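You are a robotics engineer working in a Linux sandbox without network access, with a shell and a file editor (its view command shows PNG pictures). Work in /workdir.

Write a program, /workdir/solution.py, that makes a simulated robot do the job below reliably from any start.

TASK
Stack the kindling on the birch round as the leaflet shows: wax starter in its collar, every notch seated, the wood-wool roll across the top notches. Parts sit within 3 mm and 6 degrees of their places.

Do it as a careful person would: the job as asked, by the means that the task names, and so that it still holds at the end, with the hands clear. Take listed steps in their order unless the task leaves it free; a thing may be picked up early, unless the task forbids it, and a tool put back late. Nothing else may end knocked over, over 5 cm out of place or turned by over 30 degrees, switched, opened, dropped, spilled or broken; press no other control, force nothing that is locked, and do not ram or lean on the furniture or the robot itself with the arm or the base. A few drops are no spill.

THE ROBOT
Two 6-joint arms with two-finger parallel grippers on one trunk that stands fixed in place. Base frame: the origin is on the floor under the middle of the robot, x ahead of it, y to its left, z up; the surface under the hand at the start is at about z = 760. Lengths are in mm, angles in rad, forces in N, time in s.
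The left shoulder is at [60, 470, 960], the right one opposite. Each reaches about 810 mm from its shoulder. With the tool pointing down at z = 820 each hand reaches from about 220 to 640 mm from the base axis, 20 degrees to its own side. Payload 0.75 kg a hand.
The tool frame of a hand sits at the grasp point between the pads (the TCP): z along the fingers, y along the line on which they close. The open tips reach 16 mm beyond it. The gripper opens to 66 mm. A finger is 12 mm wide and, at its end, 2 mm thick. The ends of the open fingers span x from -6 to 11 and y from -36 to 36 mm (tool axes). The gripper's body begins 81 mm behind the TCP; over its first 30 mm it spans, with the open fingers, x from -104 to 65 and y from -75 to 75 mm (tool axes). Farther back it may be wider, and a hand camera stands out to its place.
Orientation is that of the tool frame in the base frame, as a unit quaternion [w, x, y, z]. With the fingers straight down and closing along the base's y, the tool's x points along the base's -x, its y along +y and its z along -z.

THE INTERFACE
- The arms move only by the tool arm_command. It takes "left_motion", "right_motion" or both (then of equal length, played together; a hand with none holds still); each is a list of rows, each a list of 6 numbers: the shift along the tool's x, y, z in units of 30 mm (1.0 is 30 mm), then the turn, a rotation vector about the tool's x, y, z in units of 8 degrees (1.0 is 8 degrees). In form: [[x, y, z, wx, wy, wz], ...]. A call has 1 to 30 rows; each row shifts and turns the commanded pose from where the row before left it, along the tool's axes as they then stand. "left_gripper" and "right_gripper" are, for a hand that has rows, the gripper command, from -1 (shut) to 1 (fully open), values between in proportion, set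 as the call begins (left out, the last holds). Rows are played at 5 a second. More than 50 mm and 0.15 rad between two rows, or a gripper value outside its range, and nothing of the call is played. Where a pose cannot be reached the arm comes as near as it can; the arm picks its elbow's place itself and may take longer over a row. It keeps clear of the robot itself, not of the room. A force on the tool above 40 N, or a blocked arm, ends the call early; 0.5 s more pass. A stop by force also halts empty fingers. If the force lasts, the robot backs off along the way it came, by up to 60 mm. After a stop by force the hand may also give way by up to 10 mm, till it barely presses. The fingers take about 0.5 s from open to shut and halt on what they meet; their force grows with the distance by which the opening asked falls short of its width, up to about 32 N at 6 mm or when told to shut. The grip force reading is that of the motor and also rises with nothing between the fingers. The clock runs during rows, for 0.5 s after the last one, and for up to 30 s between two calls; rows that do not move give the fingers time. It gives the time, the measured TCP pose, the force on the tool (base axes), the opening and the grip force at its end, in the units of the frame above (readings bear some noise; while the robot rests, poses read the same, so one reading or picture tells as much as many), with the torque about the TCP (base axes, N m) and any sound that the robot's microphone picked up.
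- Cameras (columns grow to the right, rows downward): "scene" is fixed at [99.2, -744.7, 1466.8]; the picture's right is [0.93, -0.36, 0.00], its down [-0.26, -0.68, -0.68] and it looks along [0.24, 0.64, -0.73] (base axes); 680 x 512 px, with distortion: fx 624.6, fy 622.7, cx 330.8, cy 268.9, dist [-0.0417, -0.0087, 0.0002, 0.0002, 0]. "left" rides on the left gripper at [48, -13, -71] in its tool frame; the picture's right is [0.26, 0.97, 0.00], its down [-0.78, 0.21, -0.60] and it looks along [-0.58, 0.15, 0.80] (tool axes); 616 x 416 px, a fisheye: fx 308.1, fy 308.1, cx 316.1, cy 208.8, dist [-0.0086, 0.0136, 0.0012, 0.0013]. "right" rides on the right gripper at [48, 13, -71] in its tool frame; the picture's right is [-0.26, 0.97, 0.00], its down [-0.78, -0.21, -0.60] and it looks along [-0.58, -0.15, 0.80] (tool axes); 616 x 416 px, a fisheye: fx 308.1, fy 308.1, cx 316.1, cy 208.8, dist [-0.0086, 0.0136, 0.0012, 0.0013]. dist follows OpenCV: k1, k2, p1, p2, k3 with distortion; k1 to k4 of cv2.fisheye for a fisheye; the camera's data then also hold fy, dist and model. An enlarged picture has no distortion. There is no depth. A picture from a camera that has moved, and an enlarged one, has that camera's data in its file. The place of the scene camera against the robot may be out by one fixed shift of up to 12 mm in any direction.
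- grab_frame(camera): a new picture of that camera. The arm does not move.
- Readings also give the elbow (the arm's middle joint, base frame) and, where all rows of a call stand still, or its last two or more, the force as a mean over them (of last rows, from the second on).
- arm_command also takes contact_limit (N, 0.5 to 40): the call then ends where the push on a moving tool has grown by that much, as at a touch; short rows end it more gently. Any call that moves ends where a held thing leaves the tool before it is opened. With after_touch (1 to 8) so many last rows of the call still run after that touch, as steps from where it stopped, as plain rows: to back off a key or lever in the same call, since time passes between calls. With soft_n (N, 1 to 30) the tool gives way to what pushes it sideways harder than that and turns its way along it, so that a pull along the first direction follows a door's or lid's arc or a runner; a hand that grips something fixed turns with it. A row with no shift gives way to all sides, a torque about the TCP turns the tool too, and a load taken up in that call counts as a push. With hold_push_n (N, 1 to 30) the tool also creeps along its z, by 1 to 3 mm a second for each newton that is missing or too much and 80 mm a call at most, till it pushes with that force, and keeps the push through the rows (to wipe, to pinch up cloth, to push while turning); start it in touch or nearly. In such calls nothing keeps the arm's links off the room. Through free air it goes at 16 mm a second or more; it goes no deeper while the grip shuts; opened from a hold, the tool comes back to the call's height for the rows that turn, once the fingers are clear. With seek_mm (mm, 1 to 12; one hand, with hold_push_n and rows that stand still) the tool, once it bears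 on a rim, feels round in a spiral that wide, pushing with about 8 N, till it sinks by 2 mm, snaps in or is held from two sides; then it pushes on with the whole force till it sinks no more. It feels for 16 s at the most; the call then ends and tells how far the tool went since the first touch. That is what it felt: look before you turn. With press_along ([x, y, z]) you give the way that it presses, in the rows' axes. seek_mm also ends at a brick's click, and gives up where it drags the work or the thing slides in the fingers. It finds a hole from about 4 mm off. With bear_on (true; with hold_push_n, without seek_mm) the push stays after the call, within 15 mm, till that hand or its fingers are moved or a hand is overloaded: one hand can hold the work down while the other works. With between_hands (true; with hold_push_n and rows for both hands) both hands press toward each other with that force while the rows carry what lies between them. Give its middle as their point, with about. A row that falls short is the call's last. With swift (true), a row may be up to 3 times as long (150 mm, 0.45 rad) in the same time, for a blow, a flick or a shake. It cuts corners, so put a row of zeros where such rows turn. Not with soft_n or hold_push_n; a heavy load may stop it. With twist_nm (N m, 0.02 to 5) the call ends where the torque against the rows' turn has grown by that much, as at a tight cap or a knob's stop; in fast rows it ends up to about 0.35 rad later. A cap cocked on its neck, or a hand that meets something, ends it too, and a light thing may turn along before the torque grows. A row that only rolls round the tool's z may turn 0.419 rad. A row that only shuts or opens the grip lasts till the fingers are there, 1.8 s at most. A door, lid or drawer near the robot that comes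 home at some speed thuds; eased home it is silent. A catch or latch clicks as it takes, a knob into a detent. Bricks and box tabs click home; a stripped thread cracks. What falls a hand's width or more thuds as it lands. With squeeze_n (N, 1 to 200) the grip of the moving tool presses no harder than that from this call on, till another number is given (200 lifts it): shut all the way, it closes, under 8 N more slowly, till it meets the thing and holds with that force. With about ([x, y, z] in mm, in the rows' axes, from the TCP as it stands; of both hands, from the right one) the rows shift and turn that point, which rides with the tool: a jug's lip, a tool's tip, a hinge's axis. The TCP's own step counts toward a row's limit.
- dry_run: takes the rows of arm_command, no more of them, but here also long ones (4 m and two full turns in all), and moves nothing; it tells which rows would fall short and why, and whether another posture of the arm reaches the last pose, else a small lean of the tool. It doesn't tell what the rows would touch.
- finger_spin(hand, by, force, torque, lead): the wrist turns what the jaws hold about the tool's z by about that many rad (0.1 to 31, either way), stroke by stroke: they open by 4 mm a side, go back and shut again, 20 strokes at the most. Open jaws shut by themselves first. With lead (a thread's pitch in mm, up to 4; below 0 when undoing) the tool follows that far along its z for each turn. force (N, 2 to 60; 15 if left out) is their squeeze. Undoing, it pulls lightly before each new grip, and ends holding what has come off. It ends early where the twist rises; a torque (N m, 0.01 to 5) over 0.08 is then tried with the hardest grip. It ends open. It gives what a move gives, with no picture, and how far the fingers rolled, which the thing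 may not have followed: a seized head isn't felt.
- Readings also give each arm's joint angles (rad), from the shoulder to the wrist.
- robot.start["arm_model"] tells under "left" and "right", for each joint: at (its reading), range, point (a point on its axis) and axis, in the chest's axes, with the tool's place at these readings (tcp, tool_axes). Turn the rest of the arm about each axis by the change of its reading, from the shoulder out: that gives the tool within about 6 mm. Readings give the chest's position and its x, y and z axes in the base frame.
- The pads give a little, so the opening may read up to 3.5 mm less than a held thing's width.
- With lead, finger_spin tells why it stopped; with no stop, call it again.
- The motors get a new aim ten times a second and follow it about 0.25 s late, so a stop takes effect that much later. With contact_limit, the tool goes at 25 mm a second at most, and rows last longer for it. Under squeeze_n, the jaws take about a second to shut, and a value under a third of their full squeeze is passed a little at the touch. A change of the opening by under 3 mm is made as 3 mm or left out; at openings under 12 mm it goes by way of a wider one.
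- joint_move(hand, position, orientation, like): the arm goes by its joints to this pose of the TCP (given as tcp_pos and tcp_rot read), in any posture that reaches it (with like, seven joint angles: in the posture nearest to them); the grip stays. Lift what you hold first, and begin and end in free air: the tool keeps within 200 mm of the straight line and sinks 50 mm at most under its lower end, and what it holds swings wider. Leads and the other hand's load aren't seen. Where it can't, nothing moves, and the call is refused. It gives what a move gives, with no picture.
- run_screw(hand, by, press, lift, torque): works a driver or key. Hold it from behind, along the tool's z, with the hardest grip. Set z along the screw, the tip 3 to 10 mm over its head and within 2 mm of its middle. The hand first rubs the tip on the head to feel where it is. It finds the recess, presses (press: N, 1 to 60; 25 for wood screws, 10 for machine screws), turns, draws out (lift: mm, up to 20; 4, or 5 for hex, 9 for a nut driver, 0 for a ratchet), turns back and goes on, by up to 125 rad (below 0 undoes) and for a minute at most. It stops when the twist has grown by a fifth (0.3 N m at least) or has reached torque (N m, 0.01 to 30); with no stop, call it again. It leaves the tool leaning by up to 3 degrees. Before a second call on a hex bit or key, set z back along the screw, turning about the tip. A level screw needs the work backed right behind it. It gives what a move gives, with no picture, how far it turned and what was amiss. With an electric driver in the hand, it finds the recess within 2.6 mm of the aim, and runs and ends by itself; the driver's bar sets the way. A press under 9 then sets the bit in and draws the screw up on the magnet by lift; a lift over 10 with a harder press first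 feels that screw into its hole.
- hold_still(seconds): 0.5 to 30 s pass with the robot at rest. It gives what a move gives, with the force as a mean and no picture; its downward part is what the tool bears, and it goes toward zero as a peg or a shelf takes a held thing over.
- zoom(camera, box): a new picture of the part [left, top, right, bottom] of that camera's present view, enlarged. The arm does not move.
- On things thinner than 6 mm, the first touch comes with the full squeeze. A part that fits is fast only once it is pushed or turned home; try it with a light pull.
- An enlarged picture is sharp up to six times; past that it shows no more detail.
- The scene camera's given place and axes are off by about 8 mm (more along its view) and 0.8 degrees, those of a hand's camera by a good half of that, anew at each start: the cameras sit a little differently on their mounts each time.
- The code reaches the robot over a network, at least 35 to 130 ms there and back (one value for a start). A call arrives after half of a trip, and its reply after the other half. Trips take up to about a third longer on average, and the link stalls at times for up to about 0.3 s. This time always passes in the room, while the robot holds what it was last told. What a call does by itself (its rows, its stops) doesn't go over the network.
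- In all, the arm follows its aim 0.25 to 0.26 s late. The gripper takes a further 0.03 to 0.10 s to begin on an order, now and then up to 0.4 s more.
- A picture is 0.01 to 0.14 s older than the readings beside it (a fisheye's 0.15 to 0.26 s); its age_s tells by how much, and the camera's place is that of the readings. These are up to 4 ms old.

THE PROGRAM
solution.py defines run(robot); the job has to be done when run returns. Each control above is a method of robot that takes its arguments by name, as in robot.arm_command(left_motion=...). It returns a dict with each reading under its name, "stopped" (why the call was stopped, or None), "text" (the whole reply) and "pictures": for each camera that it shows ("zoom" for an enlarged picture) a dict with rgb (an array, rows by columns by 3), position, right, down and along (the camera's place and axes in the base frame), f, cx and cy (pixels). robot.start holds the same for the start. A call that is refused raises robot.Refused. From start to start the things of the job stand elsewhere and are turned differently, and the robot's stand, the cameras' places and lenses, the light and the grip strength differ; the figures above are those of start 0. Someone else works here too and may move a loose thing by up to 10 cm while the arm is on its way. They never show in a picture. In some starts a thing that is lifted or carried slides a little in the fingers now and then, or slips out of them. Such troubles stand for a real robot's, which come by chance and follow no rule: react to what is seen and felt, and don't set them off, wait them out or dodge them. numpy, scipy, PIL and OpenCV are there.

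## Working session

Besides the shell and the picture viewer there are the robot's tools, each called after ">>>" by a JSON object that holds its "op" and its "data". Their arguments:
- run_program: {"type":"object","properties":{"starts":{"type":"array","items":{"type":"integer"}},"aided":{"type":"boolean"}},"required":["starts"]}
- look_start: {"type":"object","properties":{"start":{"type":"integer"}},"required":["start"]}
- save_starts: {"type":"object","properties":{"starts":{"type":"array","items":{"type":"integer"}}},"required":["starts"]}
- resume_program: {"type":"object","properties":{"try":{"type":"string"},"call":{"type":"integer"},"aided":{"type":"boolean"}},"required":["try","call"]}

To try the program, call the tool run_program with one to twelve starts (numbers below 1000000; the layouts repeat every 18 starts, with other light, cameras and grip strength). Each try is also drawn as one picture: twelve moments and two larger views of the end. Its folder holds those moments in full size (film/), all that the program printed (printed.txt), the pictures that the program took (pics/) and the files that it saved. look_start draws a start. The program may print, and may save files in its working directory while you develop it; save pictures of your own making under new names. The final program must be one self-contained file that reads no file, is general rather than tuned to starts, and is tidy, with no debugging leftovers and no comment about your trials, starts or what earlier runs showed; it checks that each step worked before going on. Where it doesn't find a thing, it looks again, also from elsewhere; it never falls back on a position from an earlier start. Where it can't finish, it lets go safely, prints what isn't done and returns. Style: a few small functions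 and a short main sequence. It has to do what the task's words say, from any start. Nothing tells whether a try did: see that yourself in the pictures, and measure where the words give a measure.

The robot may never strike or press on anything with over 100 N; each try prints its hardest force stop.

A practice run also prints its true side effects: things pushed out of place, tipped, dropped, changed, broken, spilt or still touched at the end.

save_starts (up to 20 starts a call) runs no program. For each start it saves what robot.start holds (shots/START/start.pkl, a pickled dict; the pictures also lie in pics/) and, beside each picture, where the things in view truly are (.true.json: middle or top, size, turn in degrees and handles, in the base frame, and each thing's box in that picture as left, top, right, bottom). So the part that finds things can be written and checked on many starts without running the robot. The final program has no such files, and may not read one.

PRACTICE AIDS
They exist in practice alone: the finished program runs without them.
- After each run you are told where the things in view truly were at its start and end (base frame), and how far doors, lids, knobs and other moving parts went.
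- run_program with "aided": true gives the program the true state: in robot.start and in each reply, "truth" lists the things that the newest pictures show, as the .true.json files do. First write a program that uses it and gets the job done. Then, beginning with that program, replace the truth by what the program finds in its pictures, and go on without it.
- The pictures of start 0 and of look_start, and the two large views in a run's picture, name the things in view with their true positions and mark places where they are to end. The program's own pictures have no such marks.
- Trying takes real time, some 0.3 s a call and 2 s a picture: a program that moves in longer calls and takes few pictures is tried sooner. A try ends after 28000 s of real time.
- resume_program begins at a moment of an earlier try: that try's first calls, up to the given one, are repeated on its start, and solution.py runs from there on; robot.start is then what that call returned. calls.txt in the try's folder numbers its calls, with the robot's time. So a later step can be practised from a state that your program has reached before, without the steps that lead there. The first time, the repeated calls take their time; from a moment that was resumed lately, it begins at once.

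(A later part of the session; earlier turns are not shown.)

```bash
cd /workdir && ls && wc -l src/*.py && cat build.sh && cat src/p1_shapes.py src/p1b_kit.py
```

```text
bias.py
build.sh
cal.py
cal2.py
dev.py
drops.py
ed.py
ed_a.py
ed_b.py
ed_c.py
ed_d.py
geo1.py
hist.py
hyst.pkl
land.py
lst.py
lst.txt
mkset.py
mont.py
p4_old.py
pics
plot.py
probe_head.py
push.py
res.py
runs
sets
shots
show.py
show2.py
showlog.py
solution.py
src
stackset.pkl
start0
t1.py
t10.py
t11.py
t12.py
t13.py
t14.py
t15.py
t16.py
t2.py
t20.py
t21.py
t22.py
t23.py
t24.py
t25.py
t26.py
t27.py
t3.py
t4.py
t5.py
t6.py
t7.py
t8.py
t9.py
tr.py
vis.py
   39 src/dbg.py
   21 src/inject_a.py
   20 src/inject_b.py
  171 src/p1_shapes.py
   33 src/p1b_kit.py
  162 src/p2_vision.py
   54 src/p2b_spot.py
  157 src/p3_arm.py
  330 src/p4_job.py
   32 src/probe1.py
   33 src/probe2.py
   31 src/probe3.py
   20 src/probe_desc.py
   16 src/probe_lift.py
 1119 total
#!/bin/bash
cd /workdir/src
if [ "$1" = final ]; then cat p1_shapes.py p1b_kit.py p2_vision.py p2b_spot.py p3_arm.py p4_job.py | grep -v 'DEBUG_' > ../solution.py
else cat p1_shapes.py p1b_kit.py p2_vision.py p2b_spot.py p3_arm.py p4_job.py dbg.py $1 > ../solution.py; fi
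cd .. && python -c "import solution" && wc -l solution.py
"""Stack the kindling on the birch round as the leaflet shows.

Things are found by fitting their edges in the hand cameras' pictures. The arm nearer the
round builds; what it cannot reach, the other arm lays ready on the robot's flat deck.
Lengths are in mm, angles in rad, and a pose is a 4 x 4 matrix.
"""
import itertools
from contextlib import suppress
from dataclasses import dataclass

import cv2
import numpy as np
from numpy.linalg import inv, norm
from scipy.linalg import block_diag
from scipy.spatial import ConvexHull, cKDTree
from scipy.spatial.transform import Rotation


# ---------------------------------------------------------------- poses

def frame(shift=(0, 0, 0), turn=(0, 0, 0)):
    pose = np.eye(4)
    pose[:3, :3], pose[:3, 3] = Rotation.from_rotvec(turn).as_matrix(), shift
    return pose


def flat(place=(0, 0, 0), yaw=0.0):
    return frame(place, (0, 0, yaw))


def yaw_of(pose):
    return np.arctan2(pose[1, 0], pose[0, 0])


def twist(pose):
    return np.r_[pose[:3, 3], Rotation.from_matrix(pose[:3, :3]).as_rotvec()]


def gap(start, end):
    """The shift and turn, in base axes, that lead from one pose to another."""
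    return np.r_[end[:3, 3] - start[:3, 3], twist(end @ inv(start))[3:]]


def moved(pose, shift=(0, 0, 0), turn=(0, 0, 0)):
    """The pose shifted along the base axes and turned about its own origin."""
    result = frame(turn=turn) @ pose
    result[:3, 3] = pose[:3, 3] + shift
    return result


def put(pose, points):
    return points @ pose[:3, :3].T + pose[:3, 3]


def unit(vectors):
    return vectors / np.maximum(norm(vectors, axis=-1, keepdims=True), 1e-9)


def spread(shift, degrees, pivot=np.eye(4)):
    """Covariance of a pose that may be off by so much along and about the pivot's axes."""
    deviation = np.r_[np.broadcast_to(shift, 3), np.radians(np.broadcast_to(degrees, 3))]
    carry = np.kron(np.eye(2), pivot[:3, :3])
    carry[:3, 3:] = np.cross(pivot[:3, 3], pivot[:3, :3].T).T
    return carry @ np.diag(deviation ** 2) @ carry.T


# ---------------------------------------------------------------- shapes

RIDGE, CREASE, SMOOTH = range(3)


class Shape:
    """Edge samples (point, tangent, two face normals) and the convex solids that hide them.

    In a stack, `parts` tells to which loose part each sample belongs; 0 is the fixed one.
    """

    def __init__(self, edges=np.zeros((0, 4, 3)), sorts=np.zeros(0, int), solids=(), parts=0):
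        self.edges, self.sorts, self.solids = edges, sorts, list(solids)
        self.parts = np.broadcast_to(parts, len(sorts))

    def __add__(self, other):
        return Shape(np.r_[self.edges, other.edges], np.r_[self.sorts, other.sorts],
                     self.solids + other.solids, np.r_[self.parts, other.parts])

    def at(self, pose, part=0):
        edges, back = self.edges @ pose[:3, :3].T, inv(pose)
        edges[:, 0] += pose[:3, 3]
        return Shape(edges, self.sorts, [planes @ back for planes in self.solids], self.parts + part)


def line(start, end, normals, sort=RIDGE):
    run = np.subtract(end, start)
    count = int(norm(run)) + 1
    edges = np.array([[start, unit(run), *normals]] * count, float)
    edges[:, 0] += np.outer((np.arange(count) + 0.5) / count, run)
    return Shape(edges, np.full(count, sort))


def solid(corners):
    return Shape(solids=[np.unique(ConvexHull(list(corners)).equations.round(4), axis=0)])


def prism(profile, half, smooth=False, taper=1):
    """The edges of a clockwise (x, z) profile, drawn out to both sides along y."""
    corners, side = np.array([(x, 0, z) for x, z in profile], float), np.array([0, 1.0, 0])
    following = np.roll(corners, -1, 0)
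    normals, shape = unit(np.cross(following - corners, side)), Shape()
    for a, b, normal, before in zip(corners, following, normals, np.roll(normals, 1, 0)):
        sort = SMOOTH if smooth else RIDGE if np.cross(before, normal)[1] > 0 else CREASE
        shape += line(a - half * side, a + half * side, (before, normal), sort)
        for end in (side, -side):
            shape += line(taper * a + half * end, taper * b + half * end, (normal, end))
    return shape


def cylinder(radius, half, taper=1):
    """A cylinder along y, its end faces narrower by the taper."""
    angles = np.linspace(0, 2 * np.pi, 48, endpoint=False)
    profile = radius * np.c_[np.cos(angles), -np.sin(angles)]
    core = solid((x, y, z) for x, z in 0.97 * taper * profile[::3] for y in (0.3 - half, half - 0.3))
    return prism(profile, half, True, taper) + core


def ring(radius, height, facing, sort=RIDGE):
    angles = np.linspace(0, 2 * np.pi, int(6 * radius), endpoint=False)
    out = np.c_[np.cos(angles), np.sin(angles), 0 * angles]
    up = np.tile([0, 0, 1.0], (len(out), 1))
    edges = np.stack([radius * out + height * up, np.cross(up, out), up, facing * out], 1)
    return Shape(edges, np.full(len(out), sort))


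def stick(half, above, below, foot=11):
    """A stick along x, 20 wide and 22 high, with chamfered notches at the given places."""
    notch = [(-12.3, 11), (-10.8, 9.5), (-10.8, 7), (10.8, 7), (10.8, 9.5), (12.3, 11)]
    top, bottom = ([(-half, end)] + [(x + u, z) for x in places for u, z in notch] + [(half, end)]
                   for places, end in ((above, 11), (below, foot)))
    shape = prism(top + [(-x, -z) for x, z in bottom], 10)
    shape += solid(itertools.product((0.3 - half, half - 0.3), (-9.7, 9.7), (-6.1, 6.1)))
    for sign, face in ((1, top), (-1, bottom)):
        for (a, z), (b, _) in zip(face[::6], face[1::6]):
            shape += solid(itertools.product((a + 0.3, b - 0.3), (-9.7, 9.7), (0, sign * (z - 0.3))))
    return shape


def birch_round():
    """The round's top with its bark and collar, and the two rails along y."""
    shape = ring(111, 0, 1) + ring(113, 0, 1) + ring(24.5, 5, 1) + ring(21, 5, -1)
    shape += ring(24.5, 0, 1, CREASE) + ring(21, 0, -1, CREASE)
    for x in (-65, 65):
        shape += stick(80, (-56, 56), (), foot=6.4).at(flat((x, 0, 6.4), np.pi / 2))
    return shape


def finger_edges(width):
    """The fingers' outline as the hand camera sees it, in the tool frame."""
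    corners = ((17.6, 21.9, -29), (8.4, 1.8, 16), (8.4, 0, 16), (-1.6, 0, 16), (-17.5, 4.5, -29))
    shape = Shape()
    for sign in (-1, 1):
        points = [(x, sign * (width / 2 + out), z) for x, out, z in corners]
            shape += line(a, b, ((0, 0, -1), (0, 0, 1)))
    return shape


def finger_solids(width):
    tip = [(x, out, 17) for x in (-2.3, 9.2) for out in (-0.5, 2.5)]
    root = [(x, out, -55) for x in (-28, 25) for out in (5, 36)]
    knuckle = list(itertools.product((-30, 26), (6, 45), (-42, -75)))
    return sum((solid((x, sign * (width / 2 + out), z) for x, out, z in corners)
                for sign in (-1, 1) for corners in (tip + root, knuckle)), Shape())


# ---------------------------------------------------------------- the kit

@dataclass(eq=False)
class Kind:
    name: str
    shape: Shape
    size: tuple
    colour: tuple           # log(red / green), log(green / blue), least brightness
    squeeze: float = 200
    pinch: float = 0        # how far above its middle the pads take it
    margin: float = 1.7     # how far beside its place it may land before it is set anew


ROUND = Kind('birch round', birch_round(), (222, 222, 0), (0.19, 0.40, 150))
WAX = Kind('wax starter', cylinder(19.9, 11.6).at(frame(turn=(np.pi / 2, 0, 0))), (40, 40, 24), (0.5, 0.86, 150), 14, 8)
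OAK = Kind('oak stick', stick(91, (-47, 47), (-65, 65)), (182, 20, 22), (0.38, 0.47, 110))
BIRCH = Kind('birch stick', stick(82, (-38, 38), (-56, 56)), (164, 20, 22), (0.09, 0.22, 170))
CHERRY = Kind('cherry stick', stick(73, (-29, 29), (-47, 47)), (146, 20, 22), (0.71, 0.35, 130))
PINE = Kind('pine stick', stick(64, (0,), (-38, 38)), (128, 20, 22), (0.19, 0.71, 170))
ROLL = Kind('wood-wool roll', cylinder(13.85, 45, 0.863).at(flat(yaw=np.pi / 2)), (90, 26, 26), (0.21, 0.53, 170), 10, 0, 1)

# The leaflet's steps, each with its seat in the frame of the round's top.
STEPS = [(WAX, flat((0, 0, 11.3))),
         *((OAK, flat((0, y, 20.4))) for y in (-56, 56)),
         *((BIRCH, flat((x, 0, 34.4), np.pi / 2)) for x in (47, -47)),
         *((CHERRY, flat((0, y, 48.4))) for y in (-38, 38)),
         *((PINE, flat((x, 0, 62.4), np.pi / 2)) for x in (29, -29)),
         (ROLL, flat((0, 0, 82.7)))]

TRAY_FLOOR, ROUND_TOP = 765, 790.6
DECK, DECK_EDGE = flat((120, 0, 833), np.pi / 2), 170
```

```bash
cd /workdir && cat src/p2_vision.py src/p2b_spot.py
```

```text
# ---------------------------------------------------------------- seeing

BINS = 12
PLANAR = [0, 1, 5]          # of a twist: x, y and yaw
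GOOD = 0.5                  # share of a thing's edges that has to be borne out


def edge_distances(image):
    """For each of BINS edge directions, every pixel's distance to the nearest such edge."""
    tone = np.log(image + 20)
    gx, gy = cv2.Sobel(tone, -1, 1, 0) / 8, cv2.Sobel(tone, -1, 0, 1) / 8
    channel = np.argmax(gx * gx + gy * gy, 2)[..., None]
    gx, gy = (np.take_along_axis(g, channel, 2)[..., 0] for g in (gx, gy))
    edge = cv2.Canny((gx * 2e4).astype(np.int16), (gy * 2e4).astype(np.int16), 300, 600, L2gradient=True)
    way = np.arctan2(gy, gx) * BINS / np.pi
    near = [(edge > 0) & (abs((way - k + BINS / 2) % BINS - BINS / 2) < 1) for k in range(BINS)]
    return np.array([cv2.distanceTransform(np.uint8(~mask), cv2.DIST_L2, 3) for mask in near])


def bin_of(along):
    return np.round(np.arctan2(along[:, 0], -along[:, 1]) * BINS / np.pi).astype(int) % BINS


class View:
    """An undistorted picture, the camera's pose, and what is known to block the sight."""

    def __init__(self, picture, camera, hidden=Shape()):
        self.image = cv2.GaussianBlur(picture['rgb'].astype(np.float32), (0, 0), 0.7)
        self.f, self.centre = picture['f'], np.array([picture['cx'], picture['cy']])
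        self.size = np.array(self.image.shape[1::-1])
        self.camera, self.hidden = camera, hidden
        self.distances = edge_distances(self.image)

    def project(self, points):
        return self.f * points[..., :2] / np.maximum(points[..., 2:], 1) + self.centre

    def sample(self, pixels):
        grid = pixels.reshape(len(pixels), -1, 2).astype(np.float32)
        colours = cv2.remap(self.image, grid, None, cv2.INTER_LINEAR, borderMode=cv2.BORDER_REPLICATE)
        return colours.reshape(*pixels.shape[:-1], 3)


def blocked(points, solids):
    """Which points, given in the camera's frame, lie behind one of the solids."""
    behind = np.zeros(len(points), bool)
    for planes in solids:
        rate = points @ planes[:, :3].T
        reach = -planes[:, 3] / np.where(abs(rate) < 1e-9, 1e-9, rate)
        behind |= np.where(rate < 0, reach, 0).max(1) < np.where(rate < 0, 1, reach).min(1).clip(max=1)
    return behind


def facing(shape):
    """Which edge samples, given in the camera's frame, show, and which are part of the contour."""
    fronts = ((shape.edges[:, 2:] * shape.edges[:, :1]).sum(2) < 0).sum(1)
    return np.choose(shape.sorts, [fronts > 0, fronts == 2, fronts == 1]), fronts == 1


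def outline(view, shape, pose):
    """Evenly spread points on the visible edges, their direction in the picture, and their parts."""
    seen = shape.at(pose)
    points, (shows, contour) = seen.edges[:, 0], facing(seen)
    pixels = view.project(points)
    step = view.project(points + seen.edges[:, 1]) - pixels
    length = norm(step, axis=1)
    inside = (points[:, 2] > 20) & (pixels > 6).all(1) & (pixels < view.size - 7).all(1)
    keep = np.flatnonzero(shows & inside & (length > 0.25))
    keep = keep[np.diff(np.cumsum(length[keep]) // 5, prepend=-1) > 0]
    keep = keep[~blocked(points[keep], seen.solids + view.hidden.at(inv(view.camera)).solids)]
    pixels, along, contour = pixels[keep], unit(step[keep]), contour[keep]
    a, b = cKDTree(pixels).query_pairs(4, output_type='ndarray').T
    apart = abs(((pixels[b] - pixels[a]) * along[a, ::-1] * (-1, 1)).sum(1))
    merge = (abs((along[a] * along[b]).sum(1)) > 0.95) & (apart > 0.4) & (apart < 2.5)
    clear = contour | ~np.isin(np.arange(len(keep)), np.r_[a[merge], b[merge]])
    return shape.edges[keep[clear], 0], along[clear], shape.parts[keep[clear]]


def sensitivity(view, points, along, pose):
    """How far each edge point moves across its edge, in pixels, as the pose changes."""
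    seen, across = put(pose, points), along[:, ::-1] * (-1, 1)
    pull = np.c_[across, -(across * seen[:, :2]).sum(1) / seen[:, 2]] * view.f / seen[:, 2:] @ pose[:3, :3]
    return np.c_[pull, np.cross(points, pull)]


def rough_fit(view, points, along, guess, cov):
    """Annealed random search for the pose near the guess whose edges lie closest to the picture's."""
    rng = np.random.default_rng(0)
    some = rng.permutation(len(points))[:220]
    points, along, root = points[some], along[some], np.linalg.cholesky(cov)

    def rating(trials, blur):
        steps = trials @ root.T
        turns = guess[:3, :3] @ Rotation.from_rotvec(steps[:, 3:]).as_matrix()
        seen = points @ turns.transpose(0, 2, 1) + put(guess, steps[:, :3])[:, None]
        u, v = np.clip(view.project(seen) + 0.5, 0, view.size - 1).astype(int).transpose(2, 0, 1)
        closeness = 1 / (1 + (view.distances[bin_of(along), v, u] / blur) ** 2)
        return closeness.mean(1) - 0.002 * (trials ** 2).sum(1)

    slopes = sensitivity(view, points, along, guess) @ root
    stiffness, axes = np.linalg.eigh(slopes.T @ slopes / len(slopes))
    trials = 1.2 * rng.normal(size=(4800, 6))
    for blur, count in ((5, 120), (4, 100), (3, 60), (2.5, 40), (2, 25), (1.5, 12)):
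        best = trials[np.argsort(-rating(trials, blur))[:count]]
        jitter = rng.normal(size=(1200, 6)) / np.sqrt(stiffness / (0.45 * blur) ** 2 + 4) @ axes.T
        trials = np.r_[best, best[np.arange(1200) % count] + jitter]
    return guess @ frame(*np.split(root @ trials[np.argmax(rating(trials, 1.5))], 2))


def edge_offsets(view, pixels, along, reach):
    """How far across each expected edge the picture's edge lies, and how strong it is."""
    steps, across = np.arange(-6, 6.1, 0.5), along[:, ::-1] * (-1, 1)
    grid = (pixels[:, None, None] + steps[:, None, None] * across[:, None, None]
            + np.linspace(-3, 3, 5)[:, None] * along[:, None, None])
    strip = view.sample(grid).mean(2)
    slope = norm(strip[:, 2:] - strip[:, :-2], axis=2)
    a, b, c = slope[:, :-2], slope[:, 1:-1], slope[:, 2:]
    offset = steps[2:-2] + 0.25 * (a - c) / np.minimum(a - 2 * b + c, -1e-6)
    strength = np.where((b >= a) & (b > c), b / (norm(strip[:, 2:-2], axis=2) + 30), 0)
    best = np.arange(len(b)), np.argmax(strength / (strength + 0.08) * np.exp(-0.5 * (offset / reach) ** 2), 1)
    return offset[best].clip(-6, 6), strength[best]


def play(count):
    """Covariance of a stack's loose parts on the level: each has its own play, and that of the layers below."""
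    layers = (np.arange(count) + 1) // 2
    return np.kron(np.minimum.outer(layers, layers) + np.eye(count), 0.15 * np.eye(2))


def fit(view, shape, guess, cov):
    """The shape's pose near the guess, the share of its edges that bear it out, and its loose parts' shifts.

    The share is that of the worst-held degree of freedom, so that a stick does not pass
    on its long edges alone.
    """
    count = shape.parts.max()
    guess, prior = inv(view.camera) @ guess, inv(block_diag(cov, play(count)))
    pose, shifts = guess, np.zeros((count, 2))
    for stage in (None, (2.5, 2, 1.5), (1.2, 1, 1)):
        resting, along, parts = outline(view, shape, pose)
        if len(resting) < 20:
            return view.camera @ guess, 0.0, shifts
        if stage is None:
            pose = rough_fit(view, resting, along, guess, cov)
            continue
        member = parts[:, None] == np.arange(1, count + 1)
        for reach in stage:
            points = resting + member @ shifts @ np.eye(2, 3)
            offset, strength = edge_offsets(view, view.project(put(pose, points)), along, reach)
            slopes = sensitivity(view, points, along, pose)
            slopes = np.c_[slopes, member.repeat(2, 1) * np.tile(slopes[:, :2], count)]
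            stray, step = np.r_[twist(inv(guess) @ pose), shifts.ravel()], np.zeros(len(prior))
            for _ in range(3):
                weight = 0.5 / (1 + (0.02 / (strength + 1e-6)) ** 2) / (1 + (2 * (offset - slopes @ step) / reach) ** 2)
                step = np.linalg.solve(slopes.T * weight @ slopes + prior, slopes.T @ (weight * offset) - prior @ stray)
            pose, shifts = pose @ frame(step[:3], step[3:6]), shifts + step[6:].reshape(count, 2)
    hit = (strength > 0.012) & (abs(offset - slopes @ step) < 0.7 + 0.15 * view.f / put(pose, points)[:, 2])
    slopes, prior = slopes[:, PLANAR], prior[np.ix_(PLANAR, PLANAR)]
    shares = np.linalg.eigvals(np.linalg.solve(slopes.T @ slopes + prior, slopes.T * hit @ slopes + prior))
    DEBUG_FIT(view, pose, points, hit, shares)
    return view.camera @ pose, min(hit.mean(), 1.5 * shares.real.min()), shifts


def likeness(colours, kind):
    tone, (*tint, bright) = np.log(colours + 8), kind.colour
    miss = norm(tone[..., :2] - tone[..., 1:] - tint, axis=-1) / (0.11 + 0.13 * norm(tint))
    return (np.exp(-0.5 * miss ** 2) * np.minimum(colours.max(-1) / bright, 1) ** 3).astype(np.float32)


def colour_points(kind):
    """Points within the part's outline as seen from above, and points just around it."""
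    if kind in (ROUND, WAX):
        return ring(12, 0, 1).edges[::6, 0, :2] * kind.size[0] / 32, ring(12, 0, 1).edges[::4, 0, :2] * kind.size[0] / 16
    x, y = kind.size[0] / 2, kind.size[1] / 2
    inside = itertools.product(np.linspace(5 - x, x - 5, 12), (-y / 2, y / 2))
    around = [*itertools.product(np.linspace(-x, x, 4), (-y - 14, y + 14)),
              *itertools.product((-x - 16, -x - 9, x + 9, x + 16), (-y / 2, y / 2))]
    return np.array(list(inside)), np.array(around)


def candidates(view, kind, height):
    """Likely poses of a thing whose middle is at this height, from its outline and colour in a top view."""
    cell, half, pad = 2.0, 130, 90
    top = height + kind.size[2] / 2 * (kind is not ROLL)
    ahead = view.camera[:3, 3] + view.camera[:3, 2] * (60, 60, 0)
    span = cell * np.arange(-half, half)
    ground = np.stack(np.meshgrid(ahead[0] + span, ahead[1] + span, [top]), -1).reshape(-1, 3)
    seen = put(inv(view.camera), ground)
    pixels = view.project(seen)
    shows = (pixels > 1).all(1) & (pixels < view.size - 2).all(1)
    shows &= ~blocked(seen, view.hidden.at(inv(view.camera)).solids)
    image = view.sample(pixels.reshape(2 * half, 2 * half, 2))
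    layers = np.r_[1 / (1 + (edge_distances(image) / 1.5) ** 2), [likeness(image, kind)]]
    layers = np.where(shows.reshape(image.shape[:2]), layers, np.float32(0.3))
    layers = np.pad(layers, ((0, 0), (pad, pad), (pad, pad)), constant_values=0.3)

    def mean(which, points):
        corners = np.round(points / cell).astype(int) + pad
        return sum(layers[k, v:v + 2 * half, u:u + 2 * half] for k, (u, v) in zip(which, corners)) / len(points)

    edges = kind.shape.edges[facing(kind.shape.at(frame((0, 0, -5000))))[0]]
    edges = edges[abs(edges[:, 1, 2]) < 0.5]
    edges = edges[::len(edges) // 90 + 1]
    yaws = np.radians([0] if kind is WAX else np.arange(-90, 90, 3))
    scores = []
    for yaw in yaws:
        turn = flat(yaw=yaw)[:2, :2].T
        inside, around = (mean(itertools.repeat(BINS), points @ turn) for points in colour_points(kind))
        scores.append(mean(bin_of(edges[:, 1, :2] @ turn), edges[:, 0, :2] @ turn) + 0.6 * inside - 0.3 * around)
    score, which = np.max(scores, 0).ravel(), np.argmax(scores, 0).ravel()
    for _ in range(5):
        best = np.argmax(score)
        pose = flat((*ground[best, :2], height), yaws[which[best]])
        yield score[best], pose
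        score[(abs(put(inv(pose), ground)[:, :2]) < np.divide(kind.size[:2], 4) + 8).all(1)] = 0
```

```bash
cd /workdir && cat src/p3_arm.py
```

```text
# ---------------------------------------------------------------- the arms

DOWN = frame(turn=(0, np.pi, 0))
PAD = np.array([3, 0, 10])                                 # where the pads hold best, in the tool frame
WIDE, NARROW = [50, 0, 566, 416], [100, 0, 516, 416]       # zoom boxes
WRIST, STRETCH = 200, 594                                  # wrist to TCP; shoulder to wrist at most
RUN_UP = np.array([16, -45, -30, 16, 16, 16]) / 1000       # per joint, more than its friction holds
SLACK = np.array([0, -27, -18, 0, 9, 0]) / 1000            # per joint, lost in turning from down to up


class Mishap(Exception):
    """A step did not work out."""


def rows_along(poses):
    """Rows for arm_command that lead straight from pose to pose, never turning by way of the back."""
    path = [poses[0]]
    for pair in zip(poses, poses[1:]):
        a, b = (np.r_[p[:3, 3], Rotation.from_matrix((p @ DOWN)[:3, :3]).as_euler('ZYX')] for p in pair)
        count = int(max(norm(b[:3] - a[:3]) / 32, norm(b[3:] - a[3:]) / 0.13)) + 1
        for between in np.linspace(a, b, count + 1)[1:]:
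            path.append(frame(between[:3], Rotation.from_euler('ZYX', between[3:]).as_rotvec()) @ DOWN)
    units = np.repeat([30, np.radians(8)], 3)
    return [(twist(inv(a) @ b) / units).tolist() for a, b in zip(path, path[1:])]


class Arm:
    """One arm with its camera.

    Friction leaves each joint short of its command, so every exact move ends with the same
    short run-up; `lag` leads from the commanded pose to where such a move comes to rest.
    """

    def __init__(self, robot, side):
        self.robot, self.side, self.model = robot, side, robot.start['arm_model'][side]
        self.chest = np.array(robot.start['chest position'])
        self.shoulder = self.chest + self.model['point'][1]
        self.level, self.tilt_doubt = np.zeros(3), 3.0      # how the hand truly leans against its readings
        self.mount = None                                   # the camera's true pose on the hand
        self.load, self.held = None, None                   # the kind of part in the fingers, and its pose there
        self.origin = None                                  # where that part was taken from
        self.note(robot.start)
        self.order, self.lag = self.reading, np.zeros(6)

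    def note(self, reply):
        turn = Rotation.from_quat(np.roll(reply[self.side + '_tcp_rot'], -1)).as_rotvec()
        self.reading = frame(reply[self.side + '_tcp_pos'], turn)
        self.joints, self.width = reply[self.side + '_joint angles'], reply[self.side + '_grip_width']

    @property
    def pose(self):
        return moved(self.reading, turn=self.level)

    @property
    def aim(self):
        return moved(self.order, *np.split(self.lag, 2))

    @property
    def holding(self):
        return self.load is not None and abs(self.width - self.load.size[1]) < 4.5

    def jacobian(self):
        link, columns = frame(self.chest), []
        for angle, at, point, axis in zip(self.joints, *(np.array(self.model[key]) for key in ('at', 'point', 'axis'))):
            if axis.any():
                way = link[:3, :3] @ axis
                columns.append(np.r_[np.cross(way, self.reading[:3, 3] - put(link, point)), way])
                link = link @ frame(point, axis * (angle - at)) @ frame(-point)
        return np.array(columns).T

    def heading(self, pose):
        return np.arctan2(pose[1, 3] - self.shoulder[1], pose[0, 3] - self.shoulder[0])

    def overreach(self, pose):
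        """How far the pose lies beyond the arm's reach, on the level."""
        x, y, z = put(pose, np.array([0, 0, -WRIST])) - self.shoulder
        return np.hypot(x, y) - np.sqrt(STRETCH ** 2 - z ** 2)

    def within_reach(self, pose):
        return moved(pose, -max(self.overreach(pose), 0) * unit((pose[:3, 3] - self.shoulder) * (1, 1, 0)))

    def command(self, aims, **options):
        orders = [moved(aim, *np.split(-self.lag, 2)) for aim in aims]
        rows = rows_along([self.order, *orders])
        for first in range(0, len(rows), 30):
            reply = self.robot.arm_command(**{self.side + '_motion': rows[first:first + 30]}, **options)
            self.note(reply)
            DEBUG_MOVE(self, reply, options)
            if reply['stopped']:
                self.order, self.lag = self.reading, np.zeros(6)
                raise Mishap(f"the {self.side} arm {reply['stopped']}")
        self.order = orders[-1]

    def grip(self, width, squeeze=200):
        self.command([self.aim] * 2, squeeze_n=squeeze, **{self.side + '_gripper': min(width / 33 - 1, 1.0)})

    def lower(self, drop):
        self.command([moved(self.aim, (0, 0, -drop * share)) for share in (0.5, 0.8, 1)])

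    def lift(self, rise):
        """Straight up after a descent: unless the joints' slack is taken up first, the hand swings inward."""
        taut = moved(self.aim, *np.split(self.jacobian() @ SLACK, 2))
        self.command([moved(taut, (0, 0, rise * share)) for share in (0, 0.15, 0.5, 1)])

    def steer(self, goal):
        """A short move in free air."""
        aim, run_up = moved(goal, turn=-self.level), self.jacobian() @ RUN_UP
        trust = 0.6 if norm(gap(self.aim, aim)[:3]) < 5 else 1
        self.command([moved(aim, *np.split(share * run_up, 2)) for share in (1, 1, 0.55, 0.25, 0.08, 0)])
        self.lag = self.lag + trust * gap(aim, self.reading)

    def travel(self, goal, height):
        """Up, across at no less than the given height, and down to the goal."""
        goal = self.within_reach(moved(goal, turn=-self.level))
        start, end = (self.within_reach(moved(p, (0, 0, max(height - p[2, 3], 0)))) for p in (self.aim, goal))
        self.command([start, start, end, goal, goal])

    def look(self, box):
        picture = self.robot.zoom(camera=self.side, box=box)['pictures']['zoom']
        axes = Rotation.from_matrix(np.array([picture[key] for key in ('right', 'down', 'along')]).T)
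        told = inv(self.reading) @ frame(picture['position'], axes.as_rotvec())
        if self.mount is None and not self.load:
            self.mount = self.find_mount(View(picture, told))
        DEBUG_LOOK(self, picture)
        mount = told if self.mount is None else self.mount
        view = View(picture, self.pose @ mount, finger_solids(self.width).at(self.pose))
        if self.load:
            self.held = self.find_load(view)
            view.hidden += self.load.shape.at(self.pose @ self.held)
        return view

    def find_load(self, view):
        """Where the part now sits in the fingers."""
        for slide, pivot in ((2.5, 2), (9, 9)):
            cov = spread((slide, 0.8, 0.7 * slide), (1.5, pivot, 1), inv(self.held))
            pose, share, _ = fit(view, self.load.shape, self.pose @ self.held, cov)
            DEBUG_NOTE('held', share, gap(self.held, inv(self.pose) @ pose))
            if share > 0.65:
                return inv(self.pose) @ pose
        raise Mishap(f'the {self.load.name} is not to be seen in the fingers')

    def find_mount(self, view):
        """Where the camera truly sits on the hand, from the fingers in its picture."""
        hand, share, _ = fit(view, finger_edges(self.width), np.eye(4), spread(4, 0.5, frame(view.camera[:3, 3])))
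        DEBUG_NOTE('mount', share)
        return inv(hand) @ view.camera if share > 0.6 else None

    def level_by(self, pose):
        """Learn the hand's lean from a thing that stands upright, and give that thing's righted pose."""
        turn = np.cross(pose[:3, 2], (0, 0, 1))
        if norm(turn) > np.radians(3 * self.tilt_doubt):
            return pose
        self.level, self.tilt_doubt = self.level + turn, 1.2
        pivot = self.reading[:3, 3]
        return frame(pivot, turn) @ frame(-pivot) @ pose
```

```bash
cd /workdir && cat src/p4_job.py; cat src/dbg.py; cat src/inject_b.py
```

```text
# ---------------------------------------------------------------- finding things

FRONT, BACK = ([(x, y) for y in (480, 280, 80)] for x in (330, 430))      # where a hand looks from
TRIES = 8                                                                   # for each step
CLEARANCE = 16                                                              # how much wider than a part it opens


def faced(arm, kind, pose):
    """Of the poses that look alike, the one whose x points away from the arm's shoulder."""
    off = arm.heading(pose) - yaw_of(pose)
    return pose @ flat(yaw=off if kind is WAX else np.pi * np.round(off / np.pi))


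def hold(kind, lean=0.0):
    """The hand's pose in the frame of the part that it holds."""
    return frame((0, 0, kind.pinch), (0, -lean, 0)) @ DOWN @ frame(-PAD)


def best_hold(arm, kind, pose):
    """The most upright hold with which the arm reaches the part, or None."""
    for lean in (0, 0.18, 0.36) if kind in (WAX, ROLL) else (0,):
        if arm.overreach(moved(faced(arm, kind, pose) @ hold(kind, lean), (0, 0, 50))) < 0:
            return hold(kind, lean)
    return None


def vantage(kind, pose, hand):
    """A pose of the hand from which its camera sees the whole thing."""
    return moved(pose @ frame((-5 - kind.size[0] / 4, 0, 0)) @ hand, (0, 0, 130 if kind is ROUND else 75))


def colour_share(view, kind, pose):
    """How much of the thing's top shows in its own colour."""
    points = colour_points(kind)[0]
    seen = put(inv(view.camera) @ pose, np.c_[points, np.full(len(points), 0.4 * kind.size[2])])
    pixels = view.project(seen)
    shows = (pixels > 0).all(1) & (pixels < view.size).all(1) & ~blocked(seen, view.hidden.at(inv(view.camera)).solids)
    return np.mean(shows * likeness(view.sample(pixels[:, None])[:, 0], kind))


def recognise(arm, view, kind, shape, guesses):
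    """The pose of a thing of this kind in the picture, or None. Failing all else, it may lie askew."""
    for askew, (_, guess) in itertools.product((0, 1), guesses):
        sight = np.r_[(0.04 + 0.06 * askew) * (inv(guess) @ view.camera)[:3, 3], 0, 0, 0]
        cov = spread((5, 2.5, 2), (arm.tilt_doubt + 2 * askew, arm.tilt_doubt + 5 * askew, 2.5 + askew))
        pose, share, _ = fit(view, shape, guess, cov + np.outer(sight, sight))
        colour = colour_share(view, kind, pose)
        DEBUG_NOTE('recognise', kind.name, askew, share, colour, pose)
        if share + 0.3 * min(colour, 0.5) > 0.8:
            return pose
    return None


def track(arm, view, shape, pose, shift, degrees):
    """Fit a thing anew, after a move that is uncertain by so much."""
    found = fit(view, shape, pose, spread(shift, degrees, inv(pose) @ arm.pose) + spread(0.5, 0.2))
    DEBUG_NOTE('track', found[1], gap(pose, found[0]))
    return found


def misfit(kind, pose, goal):
    """How far the part's two ends lie from where the goal would have them."""
    ends = np.outer((-1, 1), (0.35 * kind.size[0], 0, 0))
    return put(pose, ends) - put(goal, ends)


# ---------------------------------------------------------------- the job

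class Job:
    def __init__(self, robot):
        self.arms = [Arm(robot, 'left'), Arm(robot, 'right')]
        self.builder, self.base = self.arms[0], None        # the round's pose as the builder sees it
        self.sure = False                                   # whether the round is known to be there
        self.shifts = np.zeros((0, 2))                      # how far each placed part lies beside its seat
        self.drift = np.zeros(2)                            # how parts tend to land beside their aim
        self.hints = []                                     # (score, kind, pose), as seen from afar

    @property
    def stack(self):
        placed = enumerate(zip(self.shifts, STEPS), 1)
        return sum((kind.shape.at(moved(seat, (*shift, 0)), k) for k, (shift, (kind, seat)) in placed), ROUND.shape)

    @property
    def working_height(self):
        return ROUND_TOP + STEPS[:len(self.shifts) + 1][-1][1][2, 3]

    def park(self, arm):
        home = flat((300, 0.9 * arm.shoulder[1], 990)) @ DOWN
        if norm(gap(arm.pose, home)[:3]) > 60:
            arm.travel(home, 960)

    def send(self, arm, goal):
        """Move one arm about, over the deck and the stack, with the other out of its way."""
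        self.park(self.arms[arm is self.arms[0]])
        arm.travel(goal, max(DECK[2, 3], self.working_height) + 72)

    def spare(self, kind, pose):
        """Whether what looks like a part there can be one that is still to be placed."""
        if kind is ROUND or self.base is None:
            return True
        place = (inv(self.base) @ pose)[:3, 3]
        if place[2] < 0:
            return norm(place[:2]) > 100
        return all(norm(place[:2] - seat[:2, 3]) > 15 for other, seat in STEPS[:len(self.shifts)] if other is kind)

    def guesses(self, view, kind, height):
        """What looks like the thing in this view. A round under a stack is told by its topmost stick."""
        if kind is ROUND and len(self.shifts) > 1:
            top, seat = STEPS[len(self.shifts) - 1]
            return [(score, pose @ flat(yaw=yaw) @ inv(seat))
                    for score, pose in candidates(view, top, height + seat[2, 3]) for yaw in (0, np.pi)]
        return [(score, pose) for score, pose in candidates(view, kind, height) if self.spare(kind, pose)]

    def survey(self, kinds, stations):
        self.hints = [hint for hint in self.hints if hint[1] not in kinds]
        for arm in self.arms:
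            for x, y in stations:
                self.send(arm, flat((x, np.sign(arm.shoulder[1]) * y, 1000)) @ DOWN)
                view = arm.look(NARROW)
                for kind in kinds:
                    height = ROUND_TOP if kind is ROUND else TRAY_FLOOR + kind.size[2] / 2
                    self.hints += [(score, kind, pose) for score, pose in self.guesses(view, kind, height)]
        self.hints.sort(key=lambda hint: -hint[0])

    def expect(self, kind, pose):
        self.hints.insert(0, (np.inf, kind, pose))

    def forget(self, kind, pose):
        self.hints = [hint for hint in self.hints if hint[1] is not kind or norm(gap(hint[2], pose)[:2]) > 45]

    def arm_for(self, kind, pose):
        """The builder if it reaches the thing, else the other arm, and its hold."""
        nearer = min(self.arms, key=lambda arm: norm(pose[:3, 3] - arm.shoulder))
        for arm in (nearer,) if kind is ROUND else (self.builder, nearer):
            hand = best_hold(arm, kind, pose)
            if hand is not None:
                return arm, hand
        return nearer, hold(kind)

    def inspect(self, kind, pose):
        """Look closely for a thing about here; gives the arm that looked, its hold and the thing's pose."""
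        for _ in range(3):
            arm, hand = self.arm_for(kind, pose)
            self.send(arm, vantage(kind, faced(arm, kind, pose), hand))
            if arm.width < 60 and not arm.load:
                arm.grip(66)
            view = arm.look(NARROW)
            guesses = self.guesses(view, kind, pose[2, 3]) + [(0, pose)]
            found = recognise(arm, view, kind, self.stack if kind is ROUND else kind.shape, guesses)
            if found is None or not self.spare(kind, found):
                return None
            found = arm.level_by(found)
            near, pose = norm(gap(pose, found)[:2]) < 30, found
            if near and self.arm_for(kind, pose)[0] is arm:
                break
        return arm, self.arm_for(kind, pose)[1], pose if kind is ROUND else faced(arm, kind, pose)

    def find(self, kind):
        """Look wherever something like the thing has shown, then look about afresh."""
        for stations in (None, FRONT, BACK):
            if stations:
                self.survey([kind], stations)
            for _ in range(3):
                hint = next((pose for _, what, pose in self.hints if what is kind), None)
                if hint is not None:
                    self.forget(kind, hint)
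                    if found := self.inspect(kind, hint):
                        self.forget(kind, found[2])
                        return found
        raise Mishap(f'no {kind.name} is to be found')

    def find_round(self):
        self.builder, _, pose = self.find(ROUND)
        turn = (0 if self.base is None else yaw_of(self.base)) - yaw_of(pose)
        self.base, self.sure = pose @ flat(yaw=np.pi * np.round(turn / np.pi)), True

    def pick(self, kind):
        arm, hand, pose = self.find(kind)
        self.expect(kind, pose)
        arm.grip(kind.size[1] + CLEARANCE)
        arm.steer(moved(pose @ hand, (0, 0, 32)))
        pose, share, _ = track(arm, arm.look(WIDE), kind.shape, pose, 2.5, 1)
        if share < GOOD:
            raise Mishap(f'the {kind.name} is no longer where it was')
        pose = arm.level_by(pose)
        arm.steer(moved(pose @ hand, (0, 0, 25)))
        arm.lower(gap(pose @ hand, arm.pose)[2])
        DEBUG_NOTE('grasp error', gap(pose @ hand, arm.pose))
        if gap(pose @ hand, arm.pose)[2] > 8:
            arm.lift(40)
            raise Mishap(f'the fingers do not get down beside the {kind.name}')
        arm.grip(0, kind.squeeze)
        self.forget(kind, pose)
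        arm.load, arm.origin = kind, pose
        arm.held = moved(inv(hand), gap(inv(hand), inv(arm.pose) @ pose)[:3] * (1, 0, 1))
        arm.lift(35)
        DEBUG_NOTE('width', arm.width)
        if not arm.holding:
            raise Mishap(f'the {kind.name} is not in the fingers')

    def let_go(self, arm):
        kind, arm.load = arm.load, None
        self.expect(kind, arm.pose @ arm.held)
        arm.grip(kind.size[1] + CLEARANCE)
        arm.lift(35)

    def set_down(self, arm, spot):
        self.send(arm, moved(spot @ inv(arm.held), (0, 0, 45)))
        with suppress(Mishap):
            arm.look(WIDE)
        arm.steer(moved(spot @ inv(arm.held), (0, 0, 12)))
        arm.lower(gap(spot, arm.pose @ arm.held)[2] + 2)
        self.let_go(arm)

    def relay(self, arm):
        """Lay the part on the deck, where both arms reach it."""
        self.set_down(arm, faced(arm, arm.load, DECK @ frame((0, 0, arm.load.size[2] / 2))))

    def sight(self, view, shift, degrees):
        """Measure the stack in a picture of the builder's; gives the round's pose as seen there."""
        base, share, shifts = track(self.builder, view, self.stack, self.base, shift, degrees)
        if share < GOOD:
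            self.sure, self.builder.tilt_doubt = False, 3.0
            self.expect(ROUND, self.base)
            raise Mishap('the round is no longer where it was')
        self.base, self.shifts = self.builder.level_by(base), self.shifts + shifts
        return base

    def seat(self, kind, seat):
        """Line the held part up over its seat, press it in and let go."""
        arm = self.builder
        seat = inv(self.base) @ faced(arm, kind, self.base @ seat)

        def off(goal):
            DEBUG_NOTE('misfit', misfit(kind, inv(self.base) @ arm.pose @ arm.held, goal).ravel())
            return misfit(kind, inv(self.base) @ arm.pose @ arm.held, goal)

        def hand(goal, height):
            return self.base @ moved(goal, (0, 0, height)) @ inv(arm.held)

        self.send(arm, hand(seat, 55))
        self.sight(arm.look(WIDE), 3.5, 1.5)
        arm.steer(hand(seat, 22))
        for attempt in range(5):
            sway = self.shifts[-2:].sum(0) / 2
            goal = seat if kind is ROLL else moved(seat, (*(sway - sway.clip(-1, 1) - self.drift), 0))
            arm.steer(hand(goal, 11))
            self.sight(arm.look(WIDE), 1.2, 0.5)
            for _ in range(6):
                if abs(off(goal)[:, :2]).max() < 0.7:
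                    break
                arm.steer(hand(goal, 11))
            arm.lower(off(goal)[:, 2].max() + (1 if kind is ROLL else 2.5))
            self.sight(arm.look(WIDE), 0.8, 0.4)
            if kind is not WAX:
                self.drift = (0.7 * self.drift + 0.3 * off(goal).mean(0)[:2]).clip(-1, 1)
            DEBUG_NOTE('landed', attempt, misfit(kind, inv(self.base) @ arm.pose @ arm.held, seat).ravel(), self.drift, self.shifts)
            if off(seat)[:, 2].max() < 2 and norm(off(seat).mean(0)[:2]) < kind.margin + 0.2 * attempt:
                return self.let_go(arm)
            arm.lift(14)
        raise Mishap(f'the {kind.name} does not go into its seat')

    def check(self, kind, seat, margin):
        """See that the part has stayed in its seat, and count it to the stack."""
        view = self.builder.look(WIDE)
        fingers = view.hidden
        view.hidden = fingers + kind.shape.at(self.base @ seat)
        base = self.sight(view, 1.5, 0.6)
        view.hidden = fingers + self.stack.at(base)
        free, share, _ = fit(view, kind.shape, base @ seat, spread(1.5, 1.5))
        seated, _, _ = fit(view, kind.shape, base @ seat, spread((1.5, 1.5, 0.03), (0.03, 0.03, 1.5)))
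        off, height = gap(seat, inv(base) @ seated), misfit(kind, inv(base) @ free, seat)[:, 2].max()
        DEBUG_NOTE('check', kind.name, share, off, height)
        if share < GOOD or norm(off[:2]) > margin or abs(off[5]) > 0.08 or height > 2.2:
            raise Mishap(f'the {kind.name} has not stayed in its seat')
        self.shifts = np.r_[self.shifts, [off[:2]]]
        self.forget(kind, self.base @ seat)

    def recover(self):
        """After a mishap: note where a lost part fell, and put back one that is held but would not do."""
        for arm in self.arms:
            if arm.load and not arm.holding:
                kind, fell, arm.load = arm.load, arm.pose @ arm.held, None
                height = TRAY_FLOOR + kind.size[2] / 2
                if norm(gap(self.base, fell)[:2]) < 100:
                    height = self.working_height + 4
                elif fell[0, 3] < DECK_EDGE:
                    height = DECK[2, 3] + kind.size[2] / 2
                self.expect(kind, flat((*fell[:2, 3], height), yaw_of(fell)))
            elif arm.load and self.sure:
                self.set_down(arm, arm.origin)

    def add(self, kind, seat):
        """One step of the leaflet, taken up again after a mishap from where things then are."""
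        for attempt in range(TRIES):
            try:
                self.recover()
                if not self.sure:
                    self.find_round()
                while not self.builder.load:
                    carrier = next((arm for arm in self.arms if arm.load), None)
                    self.relay(carrier) if carrier else self.pick(kind)
                self.seat(kind, seat)
                return self.check(kind, seat, min(kind.margin + 0.7 + 0.3 * attempt, 3))
            except Mishap as mishap:
                DEBUG_NOTE('MISHAP', mishap)
                if attempt == TRIES - 1:
                    raise


def run(robot):
    job = Job(robot)
    try:
        for arm in job.arms:
            job.park(arm)
        job.survey([ROUND, WAX, OAK, BIRCH, CHERRY, PINE, ROLL], FRONT)
        for kind, seat in STEPS:
            DEBUG_NOTE('STEP', kind.name)
            job.add(kind, seat)
        DEBUG_NOTE('FINAL', job.shifts)
    except (Mishap, robot.Refused) as mishap:
        print(f'Not finished, as {mishap}. Still to place:', ', '.join(kind.name for kind, _ in STEPS[len(job.shifts):]))
    for arm in job.arms:
        with suppress(Mishap, robot.Refused):
            if arm.holding:
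                job.set_down(arm, arm.origin)
        with suppress(Mishap, robot.Refused):
            job.park(arm)


import pickle, time, traceback
np.set_printoptions(precision=2, suppress=True, linewidth=200)
LOG = []; NOTES = []; STATE = dict(t=0, calls=0, truth=None, t0=time.time(), Fmax=0)
def _fmt(a):
    if isinstance(a, np.ndarray) and a.shape == (4, 4):
        return f'[{a[0,3]:.0f} {a[1,3]:.0f} {a[2,3]:.0f} yaw {np.degrees(yaw_of(a)):.0f} tilt {np.degrees(np.arccos(min(1,a[2,2]))):.1f}]'
    if isinstance(a, np.ndarray) and a.shape == (6,) and STATE.get('twist', 1):
        return '[' + ' '.join('%.1f' % x for x in np.r_[a[:3], np.degrees(a[3:])]) + ']'
    if isinstance(a, np.ndarray): return '[' + ' '.join('%.1f' % x for x in a.ravel()) + ']'
    return "%.2f" % a if isinstance(a, (float, np.floating)) else str(a)
def DEBUG_NOTE(*a):
    STATE['twist'] = a[0] not in ('misfit', 'landed')
    NOTES.append(f"t{STATE['t']:.0f} c{STATE['calls']} p{len(LOG)-1} " + ' '.join(map(_fmt, a)))
def DEBUG_FIT(view, pose, points, hit, shares):
    if LOG and view.camera[2, 3] > 500: LOG[-1]['fits'].append(dict(px=view.project(put(pose, points)).astype('f4'), hit=hit, pose=view.camera @ pose))
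def DEBUG_MOVE(arm, r, options):
    STATE['t'] = r['time']; STATE['F'] = r[arm.side + '_wrist_force']
    if r['stopped'] or 'short' in r['text'].replace('shorts', ''): DEBUG_NOTE('MOVE', r['stopped'], [l[:200] for l in r['text'].split('\n') if 'short' in l], arm.reading)
    if 'sound' in r['text'] or 'thud' in r['text']: DEBUG_NOTE('SOUND', [l for l in r['text'].split('\n') if 'sound' in l or 'thud' in l])
def DEBUG_LOOK(arm, p):
    LOG.append(dict(side=arm.side, pic={**p, 'rgb': cv2.imencode('.png', p['rgb'])[1]}, read=arm.reading, level=arm.level, mount=arm.mount,
                    width=arm.width, fits=[], truth=STATE['truth'], t=STATE['t'], call=STATE['calls'], F=STATE.get('F')))
class Spy:
    def __init__(self, robot): self.robot, self.start, self.Refused = robot, robot.start, robot.Refused
    def __getattr__(self, name):
        def call(**k):
            r = getattr(self.robot, name)(**k); STATE['calls'] += 1
            if r.get('truth'): STATE['truth'] = r['truth']
            return r
        return call
_run = run
def run(robot):
    try: _run(Spy(robot))
    except Exception: print(traceback.format_exc()[-900:])
    finally:
        open('notes.txt', 'w').write('\n'.join(NOTES) + '\n'); pickle.dump(LOG, open('log.pkl', 'wb'))
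        print('real %.0f s' % (time.time() - STATE['t0']), 'steps', sum(' STEP' in n for n in NOTES), 'mishaps', sum('MISHAP' in n for n in NOTES))

RNG = None; ARMED = {}
_lift = Arm.lift
def lift(self, rise):
    global RNG
    if RNG is None: RNG = np.random.default_rng(int(abs(self.robot.start['left_tcp_pos'][0] * 10 + self.robot.start['right_tcp_pos'][1] * 1000)))
    _lift(self, rise)
    if self.load and rise > 30 and RNG.random() < P_DROP: ARMED[self.side] = int(RNG.integers(2, 13))
P_DROP = 0.35
Arm.lift = lift
def arm_command(self, **k):
    side = 'left' if 'left_motion' in k else 'right'; rows = k[side + '_motion']; call = Spy.__getattr__(self, 'arm_command')
    if side in ARMED and len(rows) > 4 and side + '_gripper' not in k:
        n = min(ARMED.pop(side), len(rows) - 1); call(**{side + '_motion': rows[:n]})
        call(**{side + '_motion': rows[n:n + 1] + [[0] * 6], side + '_gripper': 0.6}, squeeze_n=200)
        r = call(**{side + '_motion': [[0] * 6] * 3, side + '_gripper': -1.0})
        DEBUG_NOTE('INJECT drop row', n, np.array(r[side + '_tcp_pos']))
        return {**r, 'stopped': 'INJECTED drop'}
    return call(**k)
Spy.arm_command = arm_command
```

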